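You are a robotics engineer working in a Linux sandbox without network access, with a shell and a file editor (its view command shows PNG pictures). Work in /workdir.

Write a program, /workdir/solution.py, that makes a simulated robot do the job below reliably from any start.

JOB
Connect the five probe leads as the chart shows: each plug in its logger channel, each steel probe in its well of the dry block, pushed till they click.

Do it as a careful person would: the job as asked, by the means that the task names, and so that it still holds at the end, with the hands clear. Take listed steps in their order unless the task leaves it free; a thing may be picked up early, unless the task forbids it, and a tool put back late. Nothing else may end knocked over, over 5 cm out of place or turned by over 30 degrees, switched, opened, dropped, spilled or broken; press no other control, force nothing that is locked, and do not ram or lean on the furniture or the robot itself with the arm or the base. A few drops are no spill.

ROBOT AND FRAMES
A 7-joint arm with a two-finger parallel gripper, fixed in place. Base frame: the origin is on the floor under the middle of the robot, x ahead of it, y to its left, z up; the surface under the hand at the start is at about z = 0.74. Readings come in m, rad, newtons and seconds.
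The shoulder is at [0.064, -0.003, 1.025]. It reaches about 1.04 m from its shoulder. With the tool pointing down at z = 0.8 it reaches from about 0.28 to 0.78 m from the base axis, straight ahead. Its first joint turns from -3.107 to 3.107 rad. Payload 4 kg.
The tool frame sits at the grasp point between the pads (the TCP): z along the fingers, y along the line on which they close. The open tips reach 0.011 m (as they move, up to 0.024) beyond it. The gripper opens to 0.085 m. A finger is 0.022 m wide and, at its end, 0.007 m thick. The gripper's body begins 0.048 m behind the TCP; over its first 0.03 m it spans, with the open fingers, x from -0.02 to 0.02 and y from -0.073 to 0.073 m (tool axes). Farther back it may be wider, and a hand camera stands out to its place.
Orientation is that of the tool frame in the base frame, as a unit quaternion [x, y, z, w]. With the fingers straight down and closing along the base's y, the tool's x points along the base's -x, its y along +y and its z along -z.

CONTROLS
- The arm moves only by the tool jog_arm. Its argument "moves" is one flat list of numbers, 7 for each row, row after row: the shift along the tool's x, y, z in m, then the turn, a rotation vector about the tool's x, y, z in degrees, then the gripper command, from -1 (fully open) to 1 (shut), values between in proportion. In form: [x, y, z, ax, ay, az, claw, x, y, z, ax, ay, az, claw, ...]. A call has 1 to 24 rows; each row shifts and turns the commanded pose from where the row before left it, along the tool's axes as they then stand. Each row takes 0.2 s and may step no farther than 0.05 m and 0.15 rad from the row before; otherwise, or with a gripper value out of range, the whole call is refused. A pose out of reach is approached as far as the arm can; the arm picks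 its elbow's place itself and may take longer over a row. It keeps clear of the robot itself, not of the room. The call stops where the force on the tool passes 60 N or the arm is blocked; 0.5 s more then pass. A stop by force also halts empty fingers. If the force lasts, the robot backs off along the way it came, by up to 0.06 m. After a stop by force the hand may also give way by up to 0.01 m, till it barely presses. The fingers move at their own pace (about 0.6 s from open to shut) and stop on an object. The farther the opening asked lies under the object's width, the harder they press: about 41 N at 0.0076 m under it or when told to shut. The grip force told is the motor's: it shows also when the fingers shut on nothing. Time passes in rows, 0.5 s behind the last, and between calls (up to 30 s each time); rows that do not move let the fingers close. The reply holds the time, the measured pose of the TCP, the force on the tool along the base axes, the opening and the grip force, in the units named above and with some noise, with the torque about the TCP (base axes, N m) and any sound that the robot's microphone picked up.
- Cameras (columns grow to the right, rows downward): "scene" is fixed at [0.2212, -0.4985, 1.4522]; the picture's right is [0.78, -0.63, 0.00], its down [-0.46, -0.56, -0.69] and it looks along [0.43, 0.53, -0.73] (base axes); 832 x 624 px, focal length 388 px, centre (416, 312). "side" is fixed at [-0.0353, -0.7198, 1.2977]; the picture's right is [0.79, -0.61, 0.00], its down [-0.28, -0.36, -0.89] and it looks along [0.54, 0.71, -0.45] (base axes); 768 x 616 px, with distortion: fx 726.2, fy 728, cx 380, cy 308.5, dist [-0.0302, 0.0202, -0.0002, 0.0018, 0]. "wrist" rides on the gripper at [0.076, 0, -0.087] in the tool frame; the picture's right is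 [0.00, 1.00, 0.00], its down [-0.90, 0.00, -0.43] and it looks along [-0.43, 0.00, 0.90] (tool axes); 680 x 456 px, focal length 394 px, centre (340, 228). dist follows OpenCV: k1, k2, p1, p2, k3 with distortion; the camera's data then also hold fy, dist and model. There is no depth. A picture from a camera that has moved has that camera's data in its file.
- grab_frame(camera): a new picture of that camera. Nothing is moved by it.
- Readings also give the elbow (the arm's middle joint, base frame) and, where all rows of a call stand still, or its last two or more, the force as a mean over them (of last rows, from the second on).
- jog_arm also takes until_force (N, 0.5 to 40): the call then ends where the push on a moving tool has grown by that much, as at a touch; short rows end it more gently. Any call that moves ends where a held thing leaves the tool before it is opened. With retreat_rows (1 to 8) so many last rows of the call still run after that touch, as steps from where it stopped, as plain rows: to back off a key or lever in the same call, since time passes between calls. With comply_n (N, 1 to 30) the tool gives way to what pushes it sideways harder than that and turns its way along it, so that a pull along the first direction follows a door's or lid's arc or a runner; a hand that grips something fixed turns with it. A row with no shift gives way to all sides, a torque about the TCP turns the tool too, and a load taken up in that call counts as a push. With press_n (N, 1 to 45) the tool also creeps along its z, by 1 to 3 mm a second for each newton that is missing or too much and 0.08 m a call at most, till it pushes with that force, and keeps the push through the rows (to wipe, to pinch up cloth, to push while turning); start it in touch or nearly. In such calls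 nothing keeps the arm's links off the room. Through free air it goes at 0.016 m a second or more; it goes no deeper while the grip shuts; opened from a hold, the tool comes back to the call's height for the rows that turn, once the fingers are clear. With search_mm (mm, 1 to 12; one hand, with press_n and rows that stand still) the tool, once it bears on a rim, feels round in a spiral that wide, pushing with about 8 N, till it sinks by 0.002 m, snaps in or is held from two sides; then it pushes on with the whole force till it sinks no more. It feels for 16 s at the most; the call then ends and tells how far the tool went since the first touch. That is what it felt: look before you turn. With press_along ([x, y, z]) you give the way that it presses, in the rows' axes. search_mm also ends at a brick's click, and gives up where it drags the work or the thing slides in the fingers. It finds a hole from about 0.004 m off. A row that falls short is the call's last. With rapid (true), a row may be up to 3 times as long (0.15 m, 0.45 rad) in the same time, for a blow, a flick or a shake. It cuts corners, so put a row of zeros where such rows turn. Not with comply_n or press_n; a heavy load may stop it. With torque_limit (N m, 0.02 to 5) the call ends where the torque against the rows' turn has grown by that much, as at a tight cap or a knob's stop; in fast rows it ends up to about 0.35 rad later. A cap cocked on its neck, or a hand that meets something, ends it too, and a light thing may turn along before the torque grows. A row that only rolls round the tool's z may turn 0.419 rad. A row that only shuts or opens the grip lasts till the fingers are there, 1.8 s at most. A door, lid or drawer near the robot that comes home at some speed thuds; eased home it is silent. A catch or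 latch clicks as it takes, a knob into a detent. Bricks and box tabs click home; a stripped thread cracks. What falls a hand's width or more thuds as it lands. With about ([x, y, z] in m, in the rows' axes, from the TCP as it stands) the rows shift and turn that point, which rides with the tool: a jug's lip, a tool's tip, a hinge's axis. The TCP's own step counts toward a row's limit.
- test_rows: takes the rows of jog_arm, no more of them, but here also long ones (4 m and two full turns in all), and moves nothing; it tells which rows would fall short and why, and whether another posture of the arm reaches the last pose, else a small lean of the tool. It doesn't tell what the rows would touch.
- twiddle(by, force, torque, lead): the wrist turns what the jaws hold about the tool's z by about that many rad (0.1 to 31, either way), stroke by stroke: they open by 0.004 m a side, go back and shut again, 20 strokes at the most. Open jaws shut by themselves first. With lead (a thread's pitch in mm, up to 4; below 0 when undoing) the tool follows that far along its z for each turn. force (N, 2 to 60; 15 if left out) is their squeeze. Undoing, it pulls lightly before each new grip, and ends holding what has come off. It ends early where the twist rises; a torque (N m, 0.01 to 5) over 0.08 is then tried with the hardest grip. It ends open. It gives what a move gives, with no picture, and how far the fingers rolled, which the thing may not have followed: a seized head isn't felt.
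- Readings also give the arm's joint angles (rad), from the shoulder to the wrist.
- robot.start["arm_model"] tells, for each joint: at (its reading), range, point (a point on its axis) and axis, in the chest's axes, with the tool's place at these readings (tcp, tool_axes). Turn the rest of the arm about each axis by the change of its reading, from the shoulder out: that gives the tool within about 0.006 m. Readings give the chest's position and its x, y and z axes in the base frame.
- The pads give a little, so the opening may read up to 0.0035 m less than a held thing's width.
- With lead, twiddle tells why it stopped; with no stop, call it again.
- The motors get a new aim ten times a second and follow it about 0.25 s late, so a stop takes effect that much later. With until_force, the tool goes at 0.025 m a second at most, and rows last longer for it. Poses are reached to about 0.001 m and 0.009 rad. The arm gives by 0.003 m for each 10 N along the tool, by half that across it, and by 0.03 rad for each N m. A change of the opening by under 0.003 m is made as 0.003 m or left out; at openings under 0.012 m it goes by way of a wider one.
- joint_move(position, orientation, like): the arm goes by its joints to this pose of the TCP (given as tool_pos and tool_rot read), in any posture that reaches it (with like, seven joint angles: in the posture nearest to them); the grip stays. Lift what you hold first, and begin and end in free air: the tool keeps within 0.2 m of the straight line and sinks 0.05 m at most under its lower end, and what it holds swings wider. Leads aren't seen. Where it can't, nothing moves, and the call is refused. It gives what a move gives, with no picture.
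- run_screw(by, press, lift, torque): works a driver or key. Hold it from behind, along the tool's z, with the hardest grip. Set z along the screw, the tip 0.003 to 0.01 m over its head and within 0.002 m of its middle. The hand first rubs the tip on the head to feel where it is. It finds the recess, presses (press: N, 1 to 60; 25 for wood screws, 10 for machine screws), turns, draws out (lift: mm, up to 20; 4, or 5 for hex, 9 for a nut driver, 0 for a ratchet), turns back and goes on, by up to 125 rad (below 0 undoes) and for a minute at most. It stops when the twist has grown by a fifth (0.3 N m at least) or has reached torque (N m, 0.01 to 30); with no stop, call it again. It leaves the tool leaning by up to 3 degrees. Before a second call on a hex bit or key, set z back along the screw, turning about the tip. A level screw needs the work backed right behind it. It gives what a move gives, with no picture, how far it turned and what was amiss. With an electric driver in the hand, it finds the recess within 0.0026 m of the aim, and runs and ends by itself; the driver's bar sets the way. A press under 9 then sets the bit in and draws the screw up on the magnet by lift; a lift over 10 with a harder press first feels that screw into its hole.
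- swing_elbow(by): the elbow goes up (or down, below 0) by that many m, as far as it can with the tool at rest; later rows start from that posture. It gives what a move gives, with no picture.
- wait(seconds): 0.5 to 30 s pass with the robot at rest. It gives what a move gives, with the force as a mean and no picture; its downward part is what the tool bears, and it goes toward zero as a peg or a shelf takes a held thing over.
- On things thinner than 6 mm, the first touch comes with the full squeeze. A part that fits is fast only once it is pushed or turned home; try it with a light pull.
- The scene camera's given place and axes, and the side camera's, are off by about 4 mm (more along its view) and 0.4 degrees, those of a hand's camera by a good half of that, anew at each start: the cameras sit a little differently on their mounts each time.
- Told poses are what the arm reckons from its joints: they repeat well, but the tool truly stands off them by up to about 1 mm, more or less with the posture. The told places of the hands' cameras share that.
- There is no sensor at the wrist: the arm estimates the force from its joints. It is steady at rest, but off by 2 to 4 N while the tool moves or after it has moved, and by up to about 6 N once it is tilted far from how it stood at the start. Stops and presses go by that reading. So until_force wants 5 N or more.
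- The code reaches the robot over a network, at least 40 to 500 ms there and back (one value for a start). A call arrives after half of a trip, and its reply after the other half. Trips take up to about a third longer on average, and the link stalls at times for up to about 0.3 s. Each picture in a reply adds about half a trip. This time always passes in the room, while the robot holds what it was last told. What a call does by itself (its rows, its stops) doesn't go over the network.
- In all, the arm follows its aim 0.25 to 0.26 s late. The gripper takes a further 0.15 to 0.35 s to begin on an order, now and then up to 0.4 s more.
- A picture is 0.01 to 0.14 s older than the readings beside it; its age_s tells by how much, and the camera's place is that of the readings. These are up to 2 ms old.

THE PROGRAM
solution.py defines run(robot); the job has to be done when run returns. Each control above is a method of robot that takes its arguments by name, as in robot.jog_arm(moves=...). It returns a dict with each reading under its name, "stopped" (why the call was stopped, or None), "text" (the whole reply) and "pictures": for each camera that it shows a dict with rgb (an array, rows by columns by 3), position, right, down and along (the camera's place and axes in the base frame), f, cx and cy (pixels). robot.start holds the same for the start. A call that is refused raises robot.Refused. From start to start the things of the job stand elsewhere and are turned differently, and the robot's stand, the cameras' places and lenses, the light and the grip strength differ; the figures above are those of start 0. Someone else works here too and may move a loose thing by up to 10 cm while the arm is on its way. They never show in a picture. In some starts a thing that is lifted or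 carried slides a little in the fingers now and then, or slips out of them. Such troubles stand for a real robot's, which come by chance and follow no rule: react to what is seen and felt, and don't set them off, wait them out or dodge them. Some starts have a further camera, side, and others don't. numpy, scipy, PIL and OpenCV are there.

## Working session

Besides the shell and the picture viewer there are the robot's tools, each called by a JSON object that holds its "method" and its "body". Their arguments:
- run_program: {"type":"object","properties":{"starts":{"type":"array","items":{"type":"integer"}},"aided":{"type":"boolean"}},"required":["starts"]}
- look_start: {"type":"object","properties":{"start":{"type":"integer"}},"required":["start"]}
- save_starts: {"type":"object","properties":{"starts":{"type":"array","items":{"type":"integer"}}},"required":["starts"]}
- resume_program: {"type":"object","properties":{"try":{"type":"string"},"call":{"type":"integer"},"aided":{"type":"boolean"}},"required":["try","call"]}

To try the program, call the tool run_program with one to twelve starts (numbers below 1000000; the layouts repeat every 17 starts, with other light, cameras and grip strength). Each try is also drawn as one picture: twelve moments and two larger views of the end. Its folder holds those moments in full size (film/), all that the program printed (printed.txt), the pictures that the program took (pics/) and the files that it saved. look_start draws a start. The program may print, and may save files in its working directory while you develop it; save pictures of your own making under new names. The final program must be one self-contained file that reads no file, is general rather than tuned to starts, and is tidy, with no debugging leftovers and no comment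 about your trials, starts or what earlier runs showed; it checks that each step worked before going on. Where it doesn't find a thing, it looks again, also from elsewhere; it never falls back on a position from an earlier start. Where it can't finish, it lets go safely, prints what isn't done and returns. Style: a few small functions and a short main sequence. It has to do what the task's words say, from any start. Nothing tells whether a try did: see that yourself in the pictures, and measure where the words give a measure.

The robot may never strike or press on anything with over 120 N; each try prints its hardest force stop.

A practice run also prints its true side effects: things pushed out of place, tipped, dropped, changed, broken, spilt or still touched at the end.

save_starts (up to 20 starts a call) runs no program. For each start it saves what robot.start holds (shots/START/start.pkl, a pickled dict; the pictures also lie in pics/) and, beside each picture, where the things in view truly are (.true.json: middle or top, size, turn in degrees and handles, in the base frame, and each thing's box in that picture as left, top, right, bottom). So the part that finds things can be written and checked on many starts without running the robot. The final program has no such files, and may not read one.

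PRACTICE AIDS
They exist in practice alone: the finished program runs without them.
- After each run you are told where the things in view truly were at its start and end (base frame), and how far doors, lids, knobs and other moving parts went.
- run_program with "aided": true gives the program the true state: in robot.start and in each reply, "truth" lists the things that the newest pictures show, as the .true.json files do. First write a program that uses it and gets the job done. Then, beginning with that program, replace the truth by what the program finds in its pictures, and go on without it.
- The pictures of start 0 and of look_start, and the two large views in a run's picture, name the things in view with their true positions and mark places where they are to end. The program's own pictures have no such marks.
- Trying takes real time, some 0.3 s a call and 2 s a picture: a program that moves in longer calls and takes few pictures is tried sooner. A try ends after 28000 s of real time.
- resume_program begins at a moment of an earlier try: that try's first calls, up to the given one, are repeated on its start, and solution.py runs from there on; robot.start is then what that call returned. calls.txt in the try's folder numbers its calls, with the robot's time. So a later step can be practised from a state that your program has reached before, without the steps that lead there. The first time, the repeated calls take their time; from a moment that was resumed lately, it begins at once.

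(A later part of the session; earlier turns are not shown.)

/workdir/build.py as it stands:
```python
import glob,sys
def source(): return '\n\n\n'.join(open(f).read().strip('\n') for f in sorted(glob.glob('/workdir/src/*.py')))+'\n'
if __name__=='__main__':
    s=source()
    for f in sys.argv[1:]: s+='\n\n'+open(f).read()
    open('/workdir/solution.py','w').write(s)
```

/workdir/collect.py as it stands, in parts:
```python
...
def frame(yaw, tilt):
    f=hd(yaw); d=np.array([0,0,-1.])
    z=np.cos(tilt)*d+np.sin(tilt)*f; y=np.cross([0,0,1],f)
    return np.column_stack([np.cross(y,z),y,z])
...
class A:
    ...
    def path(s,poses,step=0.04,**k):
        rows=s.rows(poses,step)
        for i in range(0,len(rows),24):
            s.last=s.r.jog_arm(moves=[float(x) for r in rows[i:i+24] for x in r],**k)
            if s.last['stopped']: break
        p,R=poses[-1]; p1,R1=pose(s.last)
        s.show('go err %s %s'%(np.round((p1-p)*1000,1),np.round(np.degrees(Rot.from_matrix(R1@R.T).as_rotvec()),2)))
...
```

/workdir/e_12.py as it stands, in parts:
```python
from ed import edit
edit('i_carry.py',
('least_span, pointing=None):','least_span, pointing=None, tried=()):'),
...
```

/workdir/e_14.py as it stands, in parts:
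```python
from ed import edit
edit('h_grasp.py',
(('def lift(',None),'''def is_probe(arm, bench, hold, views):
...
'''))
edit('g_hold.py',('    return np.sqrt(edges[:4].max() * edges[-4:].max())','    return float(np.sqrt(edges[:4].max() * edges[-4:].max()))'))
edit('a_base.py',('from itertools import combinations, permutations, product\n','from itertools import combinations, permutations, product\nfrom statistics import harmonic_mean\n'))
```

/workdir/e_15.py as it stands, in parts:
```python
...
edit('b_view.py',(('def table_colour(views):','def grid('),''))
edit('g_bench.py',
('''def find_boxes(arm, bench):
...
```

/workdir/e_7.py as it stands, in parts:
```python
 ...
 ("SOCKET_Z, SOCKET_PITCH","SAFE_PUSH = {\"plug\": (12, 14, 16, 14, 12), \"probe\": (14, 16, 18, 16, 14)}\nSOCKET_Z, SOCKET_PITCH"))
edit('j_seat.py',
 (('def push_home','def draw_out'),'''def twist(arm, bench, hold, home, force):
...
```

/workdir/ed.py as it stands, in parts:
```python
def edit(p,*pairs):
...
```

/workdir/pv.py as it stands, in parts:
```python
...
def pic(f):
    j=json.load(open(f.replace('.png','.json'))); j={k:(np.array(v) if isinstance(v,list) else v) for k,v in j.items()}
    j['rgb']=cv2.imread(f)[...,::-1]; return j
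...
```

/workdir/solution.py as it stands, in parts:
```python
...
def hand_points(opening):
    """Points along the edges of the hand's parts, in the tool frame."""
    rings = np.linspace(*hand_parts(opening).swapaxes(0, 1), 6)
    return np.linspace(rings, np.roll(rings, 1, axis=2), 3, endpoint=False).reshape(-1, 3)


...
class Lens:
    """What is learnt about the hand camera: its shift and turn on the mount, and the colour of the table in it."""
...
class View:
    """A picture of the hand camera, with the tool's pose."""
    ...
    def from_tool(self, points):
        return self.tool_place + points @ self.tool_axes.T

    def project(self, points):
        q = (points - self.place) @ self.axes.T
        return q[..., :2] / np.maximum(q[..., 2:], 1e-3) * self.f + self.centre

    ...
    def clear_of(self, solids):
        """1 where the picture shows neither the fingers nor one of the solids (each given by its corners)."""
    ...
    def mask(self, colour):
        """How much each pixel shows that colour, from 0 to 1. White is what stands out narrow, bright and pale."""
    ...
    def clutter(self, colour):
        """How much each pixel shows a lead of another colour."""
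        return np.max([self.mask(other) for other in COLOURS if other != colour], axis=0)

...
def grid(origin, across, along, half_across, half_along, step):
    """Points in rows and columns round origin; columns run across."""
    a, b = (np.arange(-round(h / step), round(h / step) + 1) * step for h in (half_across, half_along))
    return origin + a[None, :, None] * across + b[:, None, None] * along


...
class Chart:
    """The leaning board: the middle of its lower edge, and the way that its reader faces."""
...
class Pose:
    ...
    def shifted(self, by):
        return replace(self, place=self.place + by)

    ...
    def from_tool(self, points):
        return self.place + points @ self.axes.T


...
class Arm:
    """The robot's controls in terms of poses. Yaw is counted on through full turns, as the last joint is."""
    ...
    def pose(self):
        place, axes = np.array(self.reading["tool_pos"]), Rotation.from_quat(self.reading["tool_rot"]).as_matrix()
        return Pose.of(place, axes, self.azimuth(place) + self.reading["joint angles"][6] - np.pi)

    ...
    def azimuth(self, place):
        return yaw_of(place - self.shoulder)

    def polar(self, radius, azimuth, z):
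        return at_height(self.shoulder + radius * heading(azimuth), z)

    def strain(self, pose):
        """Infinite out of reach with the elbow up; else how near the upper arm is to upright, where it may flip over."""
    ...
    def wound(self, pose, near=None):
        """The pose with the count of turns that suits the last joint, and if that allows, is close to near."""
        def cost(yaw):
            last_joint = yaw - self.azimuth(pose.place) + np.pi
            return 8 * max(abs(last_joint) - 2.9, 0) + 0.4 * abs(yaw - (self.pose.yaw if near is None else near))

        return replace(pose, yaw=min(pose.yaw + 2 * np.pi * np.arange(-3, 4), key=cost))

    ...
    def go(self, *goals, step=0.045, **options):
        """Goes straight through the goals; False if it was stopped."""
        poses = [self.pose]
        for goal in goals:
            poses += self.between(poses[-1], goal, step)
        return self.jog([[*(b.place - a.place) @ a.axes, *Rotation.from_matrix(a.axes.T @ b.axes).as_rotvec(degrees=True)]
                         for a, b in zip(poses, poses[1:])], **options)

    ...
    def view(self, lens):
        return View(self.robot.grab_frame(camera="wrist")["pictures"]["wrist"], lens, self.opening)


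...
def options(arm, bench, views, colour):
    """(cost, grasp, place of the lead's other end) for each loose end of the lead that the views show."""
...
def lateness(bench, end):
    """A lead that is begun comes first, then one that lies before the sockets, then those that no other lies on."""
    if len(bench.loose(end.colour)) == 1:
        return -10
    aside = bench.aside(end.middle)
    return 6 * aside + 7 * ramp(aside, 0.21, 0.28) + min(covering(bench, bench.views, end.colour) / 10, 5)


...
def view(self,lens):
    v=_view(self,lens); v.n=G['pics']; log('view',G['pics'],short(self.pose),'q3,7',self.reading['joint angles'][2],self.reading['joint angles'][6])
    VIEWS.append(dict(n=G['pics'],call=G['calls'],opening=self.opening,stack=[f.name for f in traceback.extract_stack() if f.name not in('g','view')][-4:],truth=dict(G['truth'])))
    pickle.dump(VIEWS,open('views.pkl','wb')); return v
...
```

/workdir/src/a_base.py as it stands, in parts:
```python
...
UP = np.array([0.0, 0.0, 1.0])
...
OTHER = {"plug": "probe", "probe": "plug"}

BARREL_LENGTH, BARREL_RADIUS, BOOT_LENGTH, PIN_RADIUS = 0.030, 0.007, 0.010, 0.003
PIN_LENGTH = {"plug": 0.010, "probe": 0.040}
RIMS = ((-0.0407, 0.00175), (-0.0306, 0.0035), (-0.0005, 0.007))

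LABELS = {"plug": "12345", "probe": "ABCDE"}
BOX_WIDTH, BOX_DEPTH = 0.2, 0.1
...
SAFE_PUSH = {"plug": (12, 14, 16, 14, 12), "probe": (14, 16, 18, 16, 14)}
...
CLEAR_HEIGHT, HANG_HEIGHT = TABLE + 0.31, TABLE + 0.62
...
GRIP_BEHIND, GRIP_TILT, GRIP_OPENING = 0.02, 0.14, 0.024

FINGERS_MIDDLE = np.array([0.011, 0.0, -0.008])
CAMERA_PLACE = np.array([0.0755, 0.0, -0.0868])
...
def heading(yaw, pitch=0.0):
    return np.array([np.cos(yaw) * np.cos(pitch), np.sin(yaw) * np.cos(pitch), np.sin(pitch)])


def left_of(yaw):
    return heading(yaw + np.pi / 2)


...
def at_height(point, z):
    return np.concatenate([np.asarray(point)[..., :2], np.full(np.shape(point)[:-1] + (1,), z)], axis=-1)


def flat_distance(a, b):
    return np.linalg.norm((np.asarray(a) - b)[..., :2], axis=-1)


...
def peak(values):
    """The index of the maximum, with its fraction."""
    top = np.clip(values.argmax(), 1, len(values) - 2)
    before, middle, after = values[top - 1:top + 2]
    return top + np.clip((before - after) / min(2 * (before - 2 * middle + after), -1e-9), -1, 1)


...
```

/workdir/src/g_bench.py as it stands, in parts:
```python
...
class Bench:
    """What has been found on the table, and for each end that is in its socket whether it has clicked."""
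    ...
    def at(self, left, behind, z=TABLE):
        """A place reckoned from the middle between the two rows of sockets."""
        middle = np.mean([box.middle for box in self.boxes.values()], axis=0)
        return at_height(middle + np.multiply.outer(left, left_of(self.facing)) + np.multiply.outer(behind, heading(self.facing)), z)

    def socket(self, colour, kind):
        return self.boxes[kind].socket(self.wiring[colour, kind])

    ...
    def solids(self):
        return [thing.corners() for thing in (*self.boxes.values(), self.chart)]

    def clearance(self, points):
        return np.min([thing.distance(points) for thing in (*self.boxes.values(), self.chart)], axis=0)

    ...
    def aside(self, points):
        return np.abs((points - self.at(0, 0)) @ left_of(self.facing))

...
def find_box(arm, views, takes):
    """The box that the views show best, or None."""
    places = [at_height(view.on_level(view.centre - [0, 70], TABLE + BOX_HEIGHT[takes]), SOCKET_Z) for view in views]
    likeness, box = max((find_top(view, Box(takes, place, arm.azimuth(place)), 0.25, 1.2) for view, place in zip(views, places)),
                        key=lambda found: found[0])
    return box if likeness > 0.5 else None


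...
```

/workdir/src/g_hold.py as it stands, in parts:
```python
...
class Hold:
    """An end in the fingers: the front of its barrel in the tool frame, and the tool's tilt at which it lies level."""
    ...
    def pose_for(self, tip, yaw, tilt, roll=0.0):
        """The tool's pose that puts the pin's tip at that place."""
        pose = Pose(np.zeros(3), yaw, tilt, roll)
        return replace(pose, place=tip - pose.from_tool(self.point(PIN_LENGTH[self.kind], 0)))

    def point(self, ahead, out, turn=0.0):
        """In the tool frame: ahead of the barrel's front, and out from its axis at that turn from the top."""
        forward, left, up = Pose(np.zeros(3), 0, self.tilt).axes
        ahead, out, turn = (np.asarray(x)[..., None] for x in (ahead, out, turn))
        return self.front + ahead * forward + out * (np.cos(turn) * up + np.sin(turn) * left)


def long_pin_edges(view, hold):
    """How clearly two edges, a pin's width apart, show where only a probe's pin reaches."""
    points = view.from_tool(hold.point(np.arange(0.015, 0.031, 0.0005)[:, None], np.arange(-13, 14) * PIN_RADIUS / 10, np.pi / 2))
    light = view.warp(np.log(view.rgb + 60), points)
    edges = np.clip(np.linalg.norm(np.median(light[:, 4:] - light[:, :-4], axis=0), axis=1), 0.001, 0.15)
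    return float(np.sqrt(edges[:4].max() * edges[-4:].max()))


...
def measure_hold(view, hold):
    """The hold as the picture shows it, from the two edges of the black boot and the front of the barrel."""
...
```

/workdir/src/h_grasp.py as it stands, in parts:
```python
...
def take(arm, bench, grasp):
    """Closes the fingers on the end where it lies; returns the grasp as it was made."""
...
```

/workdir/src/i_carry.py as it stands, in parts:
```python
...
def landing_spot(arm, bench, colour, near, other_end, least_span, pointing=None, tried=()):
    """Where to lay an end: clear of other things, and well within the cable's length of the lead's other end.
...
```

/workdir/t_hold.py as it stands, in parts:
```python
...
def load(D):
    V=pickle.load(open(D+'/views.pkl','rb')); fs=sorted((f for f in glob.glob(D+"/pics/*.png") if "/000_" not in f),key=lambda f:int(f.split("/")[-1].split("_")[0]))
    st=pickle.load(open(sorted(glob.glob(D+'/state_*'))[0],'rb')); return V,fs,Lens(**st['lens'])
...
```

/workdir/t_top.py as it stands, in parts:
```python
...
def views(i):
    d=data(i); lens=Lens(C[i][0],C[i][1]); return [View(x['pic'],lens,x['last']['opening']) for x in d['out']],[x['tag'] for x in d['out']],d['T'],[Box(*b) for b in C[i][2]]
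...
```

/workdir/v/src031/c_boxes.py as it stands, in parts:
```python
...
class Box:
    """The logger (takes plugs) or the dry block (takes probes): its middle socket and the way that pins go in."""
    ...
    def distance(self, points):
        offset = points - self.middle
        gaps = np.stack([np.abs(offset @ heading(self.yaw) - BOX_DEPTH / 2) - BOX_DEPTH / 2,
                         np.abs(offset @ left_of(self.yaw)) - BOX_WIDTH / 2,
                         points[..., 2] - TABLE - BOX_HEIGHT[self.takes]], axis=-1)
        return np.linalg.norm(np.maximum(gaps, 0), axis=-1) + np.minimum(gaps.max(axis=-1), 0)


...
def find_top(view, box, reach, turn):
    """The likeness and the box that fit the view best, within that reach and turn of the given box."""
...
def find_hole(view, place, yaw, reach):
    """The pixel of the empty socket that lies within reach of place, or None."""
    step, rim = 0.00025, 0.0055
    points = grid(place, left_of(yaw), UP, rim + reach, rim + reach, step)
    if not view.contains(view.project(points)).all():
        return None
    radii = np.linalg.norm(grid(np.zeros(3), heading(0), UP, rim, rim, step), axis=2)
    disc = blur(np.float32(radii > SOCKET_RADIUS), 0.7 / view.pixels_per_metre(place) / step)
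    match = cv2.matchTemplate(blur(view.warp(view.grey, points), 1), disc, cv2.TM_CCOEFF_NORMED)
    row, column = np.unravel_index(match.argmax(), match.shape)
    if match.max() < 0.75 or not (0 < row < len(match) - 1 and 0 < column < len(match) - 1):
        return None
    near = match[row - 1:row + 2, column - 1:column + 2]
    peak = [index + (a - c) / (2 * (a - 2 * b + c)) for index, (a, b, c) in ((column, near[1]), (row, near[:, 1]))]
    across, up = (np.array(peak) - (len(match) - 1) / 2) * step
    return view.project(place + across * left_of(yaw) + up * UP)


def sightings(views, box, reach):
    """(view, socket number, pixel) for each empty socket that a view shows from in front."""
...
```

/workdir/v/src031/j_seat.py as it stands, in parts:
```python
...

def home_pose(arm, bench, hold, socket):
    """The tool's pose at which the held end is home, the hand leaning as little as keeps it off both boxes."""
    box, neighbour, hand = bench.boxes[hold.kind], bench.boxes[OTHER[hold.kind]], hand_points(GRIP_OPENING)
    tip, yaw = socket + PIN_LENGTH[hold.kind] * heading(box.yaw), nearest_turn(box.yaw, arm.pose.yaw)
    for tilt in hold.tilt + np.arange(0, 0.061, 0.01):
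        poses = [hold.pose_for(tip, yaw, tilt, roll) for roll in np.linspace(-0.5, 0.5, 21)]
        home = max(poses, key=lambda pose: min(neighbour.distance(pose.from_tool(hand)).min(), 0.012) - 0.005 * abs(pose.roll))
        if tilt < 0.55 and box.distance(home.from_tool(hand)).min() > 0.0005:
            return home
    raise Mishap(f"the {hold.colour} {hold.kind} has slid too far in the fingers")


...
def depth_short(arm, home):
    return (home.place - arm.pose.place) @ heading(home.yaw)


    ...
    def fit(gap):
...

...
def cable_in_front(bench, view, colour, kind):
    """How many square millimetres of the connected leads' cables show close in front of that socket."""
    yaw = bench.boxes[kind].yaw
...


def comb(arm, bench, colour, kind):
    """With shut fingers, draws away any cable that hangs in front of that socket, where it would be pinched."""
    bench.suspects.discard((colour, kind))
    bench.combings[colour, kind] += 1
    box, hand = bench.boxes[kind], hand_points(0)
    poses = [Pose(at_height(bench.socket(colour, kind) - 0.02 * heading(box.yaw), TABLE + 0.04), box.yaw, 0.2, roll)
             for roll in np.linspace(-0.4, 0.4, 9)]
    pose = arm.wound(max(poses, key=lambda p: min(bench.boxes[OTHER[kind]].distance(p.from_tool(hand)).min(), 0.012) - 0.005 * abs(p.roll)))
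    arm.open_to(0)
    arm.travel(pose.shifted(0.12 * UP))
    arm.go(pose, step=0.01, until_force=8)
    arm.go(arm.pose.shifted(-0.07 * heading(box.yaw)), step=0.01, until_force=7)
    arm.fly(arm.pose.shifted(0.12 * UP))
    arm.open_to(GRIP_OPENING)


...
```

View /workdir/v/a.png

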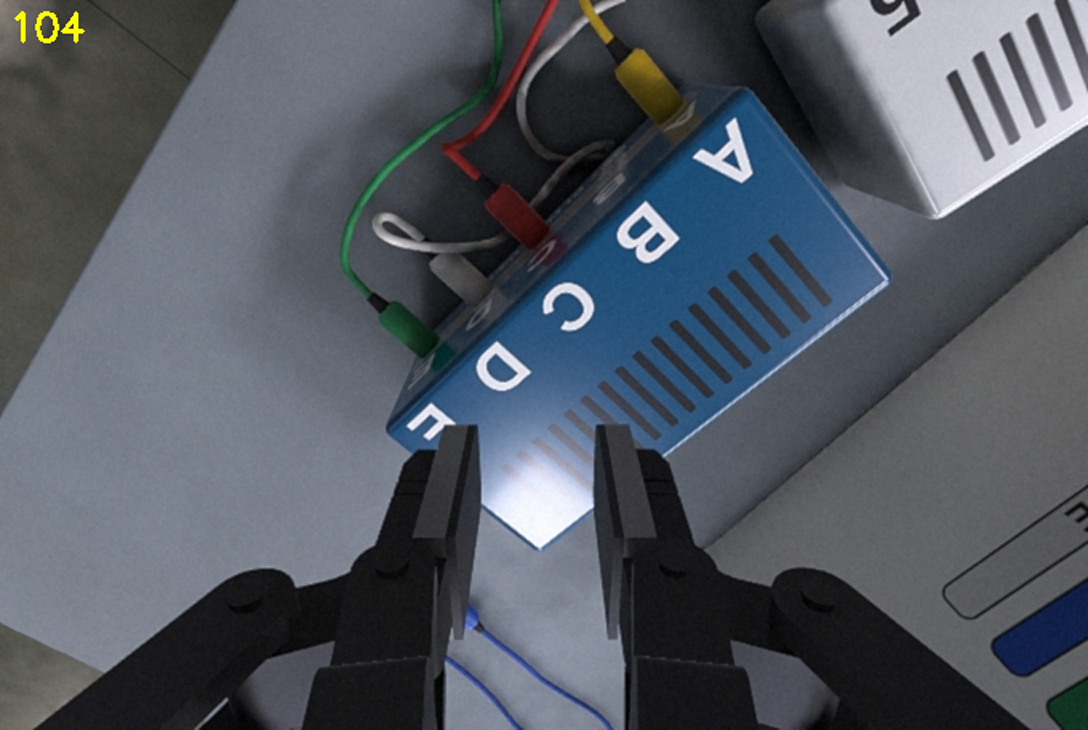

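```bash
cd /workdir && cp -r src v/src035 && python3 build.py && wc -l solution.py && python3 - <<'E'
import ast,re,collections
s=open('solution.py').read(); t=ast.parse(s)
words=collections.Counter(re.findall(r'[A-Za-z_]\w*',s))
names=[]
for n in ast.walk(t):
    if isinstance(n,(ast.FunctionDef,ast.ClassDef)): names.append(n.name)
    if isinstance(n,(ast.Import,ast.ImportFrom)): names+=[a.asname or a.name for a in n.names]
for n in t.body:
    if isinstance(n,ast.Assign): names+=[x.id for tt in n.targets for x in ast.walk(tt) if isinstance(x,ast.Name)]
print('unused:',[n for n in names if words[n]<2])
# unused args/locals
for f in ast.walk(t):
    if isinstance(f,ast.FunctionDef):
        loads={x.id for x in ast.walk(f) if isinstance(x,ast.Name) and isinstance(x.ctx,ast.Load)}
        st={x.id for x in ast.walk(f) if isinstance(x,ast.Name) and isinstance(x.ctx,ast.Store)}|{a.arg for a in f.args.args}
        u=[x for x in st-loads if x not in('_','self')]
        if u: print(f.name,u)
fs=[(f.end_lineno-f.lineno+1,f.name) for f in ast.walk(t) if isinstance(f,ast.FunctionDef)]
print(len(fs),sorted(fs)[-8:])
print('long',[(i+1,len(l)) for i,l in enumerate(s.split('\n')) if len(l)>130])
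print([l for l in s.split('\n') if '#' in l])
print(re.findall(r'open\(|pickle|truth|\.load\(|imread|print\(.*',s))
E
```

```text
1531 solution.py
unused: ['BOOT_LENGTH']
162 [(20, 'find_ends'), (20, 'push_home'), (21, 'plan_grasp'), (22, 'connect_all'), (22, 'seat'), (24, 'find_bar'), (25, 'connect'), (25, 'measure_hold')]
long [(272, 131), (771, 133), (1034, 131), (1165, 134), (1263, 135), (1404, 140), (1418, 134)]
['# ---------------------------------------------------------------- geometry', "# ---------------------------------------------------------------- the hand's shape", '# ---------------------------------------------------------------- pictures', '# ---------------------------------------------------------------- the logger and the dry block', '# ---------------------------------------------------------------- the ends of the leads', '# ---------------------------------------------------------------- the chart', '# ---------------------------------------------------------------- the arm', '# ---------------------------------------------------------------- looking over the bench', '# ---------------------------------------------------------------- an end in the fingers', '# ---------------------------------------------------------------- taking hold', '# ---------------------------------------------------------------- carrying', '# ---------------------------------------------------------------- pushing an end home', '# ---------------------------------------------------------------- the job']
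['print(view, points):', 'print(view, grid(middle, -left_of(box.yaw), -heading(box.yaw), 0.095 + margin, 0.045 + margin, 0.001))', 'print(view, grid(box.middle + 0.027 * UP, -left_of(box.yaw), -UP, 0.195, 0.017, 0.001))', 'print(f"Trying again: {mishap}.")', 'print(f"Stopped: {mishap}.")', 'print(f"Not connected: {\', \'.join(left)}." if left else "All five leads are connected.")']
```

```bash
cd /workdir && awk 'length>125 {print NR": "$0}' solution.py
```

```text
272:     strokes = cv2.resize(np.float32(canvas[y:y + height, x:x + width]), (round(16 * width / 70), 38), interpolation=cv2.INTER_AREA)
316:     return np.mean([np.sum(seen * printed) / np.sqrt(np.sum(seen ** 2) * np.sum(printed ** 2) + 1) for seen, printed in pairs])
398:         return grid(self.middle + ahead * heading(self.yaw), left_of(self.yaw), heading(self.yaw), half_across, half_along, step)
407:     face = BARREL_LENGTH / 2 * axis + 0.0055 * (np.outer([-0.8, -0.6, 0.6, 0.8], side) + np.outer([0.6, 0.8, 0.8, 0.6], bulge))
409:     inside, outside = (sample(mask, view.project(middle + np.multiply.outer([1, -1], np.vstack([flank, face]) + sign * outward)))
449:     fitting = (radii > 0.0036) & ~np.isin(patches, patches[radii > 0.016]) & (np.linalg.norm(seeds - view.place, axis=1) < 0.72)
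771:         return at_height(middle + np.multiply.outer(left, left_of(self.facing)) + np.multiply.outer(behind, heading(self.facing)), z)
807:     likeness, box = max((find_top(view, Box(takes, place, arm.azimuth(place)), 0.25, 1.2) for view, place in zip(views, places)),
898:         stations = [(0.4, 0.25), (0.5, 0.05), (0.2, 0.1), (0.15, -0.12), (-0.15, -0.12), (-0.2, 0.1), (-0.5, 0.05), (-0.4, 0.25)]
943:     points = view.from_tool(hold.point(np.arange(0.015, 0.031, 0.0005)[:, None], np.arange(-13, 14) * PIN_RADIUS / 10, np.pi / 2))
981:         return replace(turned, front=hold.front + hold.point(-GRIP_BEHIND, 0) - turned.point(-GRIP_BEHIND, 0) + [x[0], 0, x[1]])
1009:     """For places back from the barrel's front: the best sideways shift, and how much of the fingers' room is then taken up."""
1031:         if depth < (0.0235 if shallow else 0.026) and not arm.strain(pose) and flat_distance(pose.place, arm.shoulder) > 0.18:
1034:             missed = sum(2 + 4 * (gap < 0.006) for gap in (flat_distance(pose.place, miss) for miss in bench.misses) if gap < 0.03)
1036:             cost = (3 * (not direct) + 300 * abs(depth - 0.0195) + 100 * max(0.01 - room, 0) + 100 * abs(behind - GRIP_BEHIND)
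1048:         own, other = view.mask(colour) * view.clear_of(bench.solids()), np.maximum(view.clutter(colour) - view.mask(colour), 0)
1067:         elif heading(anew.pose.yaw) @ heading(grasp.pose.yaw) > 0.95 and flat_distance(anew.pose.place, grasp.pose.place) < 0.02:
1135:                0.1 - bench.clearance(points + 0.05 * UP), (radius - 0.58) / 2, (0.37 - radius) / 3, bench.aside(points) - 0.44]
1165:         return replace(goal, place=arm.polar(max(flat_distance(place, arm.shoulder), 0.41), arm.azimuth(place), HANG_HEIGHT), yaw=yaw)
1238:         home = max(poses, key=lambda pose: min(neighbour.distance(pose.from_tool(hand)).min(), 0.012) - 0.005 * abs(pose.roll))
1263:     return arm.go(home.shifted((inside - length) * way), step=0.002, until_force=6) or length - depth_short(arm, home) > inside - 0.003
1404:     pose = arm.wound(max(poses, key=lambda p: min(bench.boxes[OTHER[kind]].distance(p.from_tool(hand)).min(), 0.012) - 0.005 * abs(p.roll)))
1418:             if (colour, kind) in bench.suspects or cable_in_front(bench, view, colour, kind) > 25 * 3 ** bench.combings[colour, kind]:
```

```bash
cd /workdir && cat > e_16.py <<'E'
from ed import edit
edit('a_base.py',
('''BARREL_LENGTH, BARREL_RADIUS, BOOT_LENGTH, PIN_RADIUS = 0.030, 0.007, 0.010, 0.003
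''','''# An end of a lead: cable, black boot, coloured barrel, steel pin.
# RIMS are the boot's rear and front and the barrel's front, each as (ahead of the barrel's front, radius).
BARREL_LENGTH, BARREL_RADIUS, PIN_RADIUS = 0.030, 0.007, 0.003
'''),
('''LABELS = {''','''# The boxes, by what they take. SAFE_PUSH is the force at each socket, in newtons, that leaves a box standing still.
LABELS = {'''),
('''FINGERS_MIDDLE =''','''# In the tool frame.
FINGERS_MIDDLE ='''))
edit('c_boxes.py',
('''    strokes = cv2.resize(np.float32(canvas[y:y + height, x:x + width]), (round(16 * width / 70), 38), interpolation=cv2.INTER_AREA)
''','''    strokes = np.float32(canvas[y:y + height, x:x + width])
    strokes = cv2.resize(strokes, (round(16 * width / 70), 38), interpolation=cv2.INTER_AREA)
'''),
('''    return np.mean([np.sum(seen * printed) / np.sqrt(np.sum(seen ** 2) * np.sum(printed ** 2) + 1) for seen, printed in pairs])
''','''    return np.mean([np.sum(a * b) / np.sqrt(np.sum(a ** 2) * np.sum(b ** 2) + 1) for a, b in pairs])
'''),
(('''    near = match[row - 1:row + 2''','''    return view.project(place + across'''),
'''    across, up = (np.array([peak(match[row]), peak(match[:, column])]) - (len(match) - 1) / 2) * step
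'''))
edit('d_ends.py',
('''        return grid(self.middle + ahead * heading(self.yaw), left_of(self.yaw), heading(self.yaw), half_across, half_along, step)
''','''        axis = heading(self.yaw)
        return grid(self.middle + ahead * axis, left_of(self.yaw), axis, half_across, half_along, step)
'''),
('''    face = BARREL_LENGTH / 2 * axis + 0.0055 * (np.outer([-0.8, -0.6, 0.6, 0.8], side) + np.outer([0.6, 0.8, 0.8, 0.6], bulge))
''','''    rim = np.outer([-0.8, -0.6, 0.6, 0.8], side) + np.outer([0.6, 0.8, 0.8, 0.6], bulge)
    outline = np.vstack([flank, BARREL_LENGTH / 2 * axis + 0.0055 * rim])
'''),
('np.multiply.outer([1, -1], np.vstack([flank, face]) + sign * outward)','np.multiply.outer([1, -1], outline + sign * outward)'),
('''    fitting = (radii > 0.0036) & ~np.isin(patches, patches[radii > 0.016]) & (np.linalg.norm(seeds - view.place, axis=1) < 0.72)
''','''    near = np.linalg.norm(seeds - view.place, axis=1) < 0.72
    fitting = near & (radii > 0.0036) & ~np.isin(patches, patches[radii > 0.016])
'''))
edit('g_bench.py',
('''        return at_height(middle + np.multiply.outer(left, left_of(self.facing)) + np.multiply.outer(behind, heading(self.facing)), z)
''','''        across, along = np.multiply.outer(left, left_of(self.facing)), np.multiply.outer(behind, heading(self.facing))
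        return at_height(middle + across + along, z)
'''),
('''    likeness, box = max((find_top(view, Box(takes, place, arm.azimuth(place)), 0.25, 1.2) for view, place in zip(views, places)),
                        key=lambda found: found[0])
''','''    fits = [find_top(view, Box(takes, place, arm.azimuth(place)), 0.25, 1.2) for view, place in zip(views, places)]
    likeness, box = max(fits, key=lambda fit: fit[0])
'''),
('''(0.15, -0.12), (-0.15, -0.12), (-0.2''','''(0.15, -0.12),
                    (-0.15, -0.12), (-0.2'''))
edit('g_hold.py',
('''    points = view.from_tool(hold.point(np.arange(0.015, 0.031, 0.0005)[:, None], np.arange(-13, 14) * PIN_RADIUS / 10, np.pi / 2))
''','''    aheads, lefts = np.arange(0.015, 0.031, 0.0005), np.arange(-13, 14) * PIN_RADIUS / 10
    points = view.from_tool(hold.point(aheads[:, None], lefts, np.pi / 2))
'''),
('''        return replace(turned, front=hold.front + hold.point(-GRIP_BEHIND, 0) - turned.point(-GRIP_BEHIND, 0) + [x[0], 0, x[1]])
''','''        pivot_shift = turned.point(-GRIP_BEHIND, 0) - hold.point(-GRIP_BEHIND, 0)
        return replace(turned, front=hold.front - pivot_shift + [x[0], 0, x[1]])
'''))
edit('h_grasp.py',
('''"""For places back from the barrel's front: the best sideways shift, and how much of the fingers' room is then taken up."""''',
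 '''"""For places back from the barrel's front: the best sideways shift, and how crowded the fingers then are."""'''),
('''        if depth < (0.0235 if shallow else 0.026) and not arm.strain(pose) and flat_distance(pose.place, arm.shoulder) > 0.18:
''','''        reachable = not arm.strain(pose) and flat_distance(pose.place, arm.shoulder) > 0.18
        if reachable and depth < (0.0235 if shallow else 0.026):
'''),
('''            missed = sum(2 + 4 * (gap < 0.006) for gap in (flat_distance(pose.place, miss) for miss in bench.misses) if gap < 0.03)
''','''            gaps = [flat_distance(pose.place, miss) for miss in bench.misses]
            missed = sum(2 + 4 * (gap < 0.006) for gap in gaps if gap < 0.03)
'''),
('''            cost = (3 * (not direct) + 300 * abs(depth - 0.0195) + 100 * max(0.01 - room, 0) + 100 * abs(behind - GRIP_BEHIND)
                    + pinching + missed)
''','''            cost = (3 * (not direct) + 300 * abs(depth - 0.0195) + 100 * max(0.01 - room, 0)
                    + 100 * abs(behind - GRIP_BEHIND) + pinching + missed)
'''),
('''        own, other = view.mask(colour) * view.clear_of(bench.solids()), np.maximum(view.clutter(colour) - view.mask(colour), 0)
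''','''        own = view.mask(colour) * view.clear_of(bench.solids())
        other = np.maximum(view.clutter(colour) - view.mask(colour), 0)
'''),
('''        elif heading(anew.pose.yaw) @ heading(grasp.pose.yaw) > 0.95 and flat_distance(anew.pose.place, grasp.pose.place) < 0.02:
''','''        elif np.cos(anew.pose.yaw - grasp.pose.yaw) > 0.95 and flat_distance(anew.pose.place, grasp.pose.place) < 0.02:
'''))
edit('i_carry.py',
('''               0.1 - bench.clearance(points + 0.05 * UP), (radius - 0.58) / 2, (0.37 - radius) / 3, bench.aside(points) - 0.44]
''','''               0.1 - bench.clearance(points + 0.05 * UP), bench.aside(points) - 0.44,
               (radius - 0.58) / 2, (0.37 - radius) / 3]
'''),
('''        return replace(goal, place=arm.polar(max(flat_distance(place, arm.shoulder), 0.41), arm.azimuth(place), HANG_HEIGHT), yaw=yaw)
''','''        radius = max(flat_distance(place, arm.shoulder), 0.41)
        return replace(goal, place=arm.polar(radius, arm.azimuth(place), HANG_HEIGHT), yaw=yaw)
'''))
edit('j_seat.py',
('''def home_pose(arm, bench, hold, socket):''','''def least_rolled(poses, hand, box):
    """Of these poses, the least rolled one that keeps the hand off that box."""
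    return max(poses, key=lambda pose: min(box.distance(pose.from_tool(hand)).min(), 0.012) - 0.005 * abs(pose.roll))


def home_pose(arm, bench, hold, socket):'''),
(('''        poses = [hold.pose_for(tip, yaw, tilt, roll)''','''        if tilt < 0.55'''),
'''        home = least_rolled([hold.pose_for(tip, yaw, tilt, roll) for roll in np.linspace(-0.5, 0.5, 21)], hand, neighbour)
'''),
('''    return arm.go(home.shifted((inside - length) * way), step=0.002, until_force=6) or length - depth_short(arm, home) > inside - 0.003
''','''    unhindered = arm.go(home.shifted((inside - length) * way), step=0.002, until_force=6)
    return unhindered or length - depth_short(arm, home) > inside - 0.003
'''),
('''    box, hand = bench.boxes[kind], hand_points(0)
''','''    box = bench.boxes[kind]
'''),
('''    pose = arm.wound(max(poses, key=lambda p: min(bench.boxes[OTHER[kind]].distance(p.from_tool(hand)).min(), 0.012) - 0.005 * abs(p.roll)))
''','''    pose = arm.wound(least_rolled(poses, hand_points(0), bench.boxes[OTHER[kind]]))
'''),
('''            if (colour, kind) in bench.suspects or cable_in_front(bench, view, colour, kind) > 25 * 3 ** bench.combings[colour, kind]:
''','''            tolerated = 25 * 3 ** bench.combings[colour, kind]
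            if (colour, kind) in bench.suspects or cable_in_front(bench, view, colour, kind) > tolerated:
'''))
E
python3 e_16.py && python3 build.py && awk 'length>125 {print NR": "$0}' solution.py; diff -r v/src035 src | grep -c '^[<>]'
cat > t_same.py <<'E'
import importlib.util,pickle,glob,numpy as np,types,time
from pv import pic
def mod(name,d):
    s='\n\n\n'.join(open(f).read().strip('\n') for f in sorted(glob.glob(d+'/*.py'))); open(f'/tmp/{name}.py','w').write(s)
    import sys; sys.path.insert(0,'/tmp'); return __import__(name)
D='runs/035_start70'; V=pickle.load(open(D+'/views.pkl','rb')); fs=sorted(f for f in glob.glob(D+'/pics/*.png') if '/000_' not in f)
start=pickle.load(open(glob.glob('shots/*/start.pkl')[0],'rb'))
out=[]
for M in (mod('m_old','v/src035'),mod('m_new','src')):
    st=pickle.load(open(sorted(glob.glob(D+'/state_*.pkl'))[0],'rb')); b=M.Bench(); b.boxes={k:M.Box(**x) for k,x in st['boxes'].items()}; b.wiring=st['wiring']; b.lens=M.Lens(**st['lens']); b.chart=M.Chart(**st['chart']); b.edge=st['edge']
    vw=lambda v:M.View(pic(fs[v['n']-1]),b.lens,v['opening'])
    b.views=[M.View(pic(fs[n-1]),b.lens,0.085) for n in st['views']]
    arm=M.Arm(types.SimpleNamespace(start=start)); arm.shoulder=st['shoulder']; r=[]; t=time.time()
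    b.misses=[np.array([0.47,0.226,0.76])]
    for c in M.COLOURS:
        for cost,g,o in M.options(arm,b,b.views,c): r+=[cost,*g.pose.place,g.pose.yaw,*o,M.lateness(b,g.end)]
        r+=list(M.landing_spot(arm,b,c,b.at(0.3,0),b.at(0,0),0.2))
    print(time.time()-t)
    vs=[vw(v) for v in V[:12] if 'find_boxes' in v['stack']]
    for k in M.OTHER:
        r+=[x for _,_,p in M.sightings(vs,b.boxes[k],0.004) for x in p]; r+=list(M.find_box(arm,vs[:3],k).middle)
    h=M.Hold('red','plug',np.array([-0.02,0,0.022]),0.14)
    for v in [v for v in V if 'line_up' in v['stack']][:4]:
        m=M.measure_hold(vw(v),h); r+=[*m.front,m.tilt,M.long_pin_edges(vw(v),h)]
    p=M.home_pose(arm,b,h,b.socket('white','plug')); r+=[*p.place,p.roll]
    out.append(np.array(r))
print(out[0].shape,out[1].shape,np.abs(out[0]-out[1]).max())
E
python3 t_same.py
```

```text
83
5.3708741664886475
5.512273788452148
(199,) (199,) 0.0/tmp/m_old.py:49: RuntimeWarning: invalid value encountered in divide
  return v / np.linalg.norm(v, axis=-1, keepdims=True)
/tmp/m_new.py:53: RuntimeWarning: invalid value encountered in divide
  return v / np.linalg.norm(v, axis=-1, keepdims=True)
```

```bash
cd /workdir && python3 build.py && cp solution.py sol036_final.py && md5sum solution.py
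```

```text
91aceccf6b206354ac29f72e416dd990  solution.py
```

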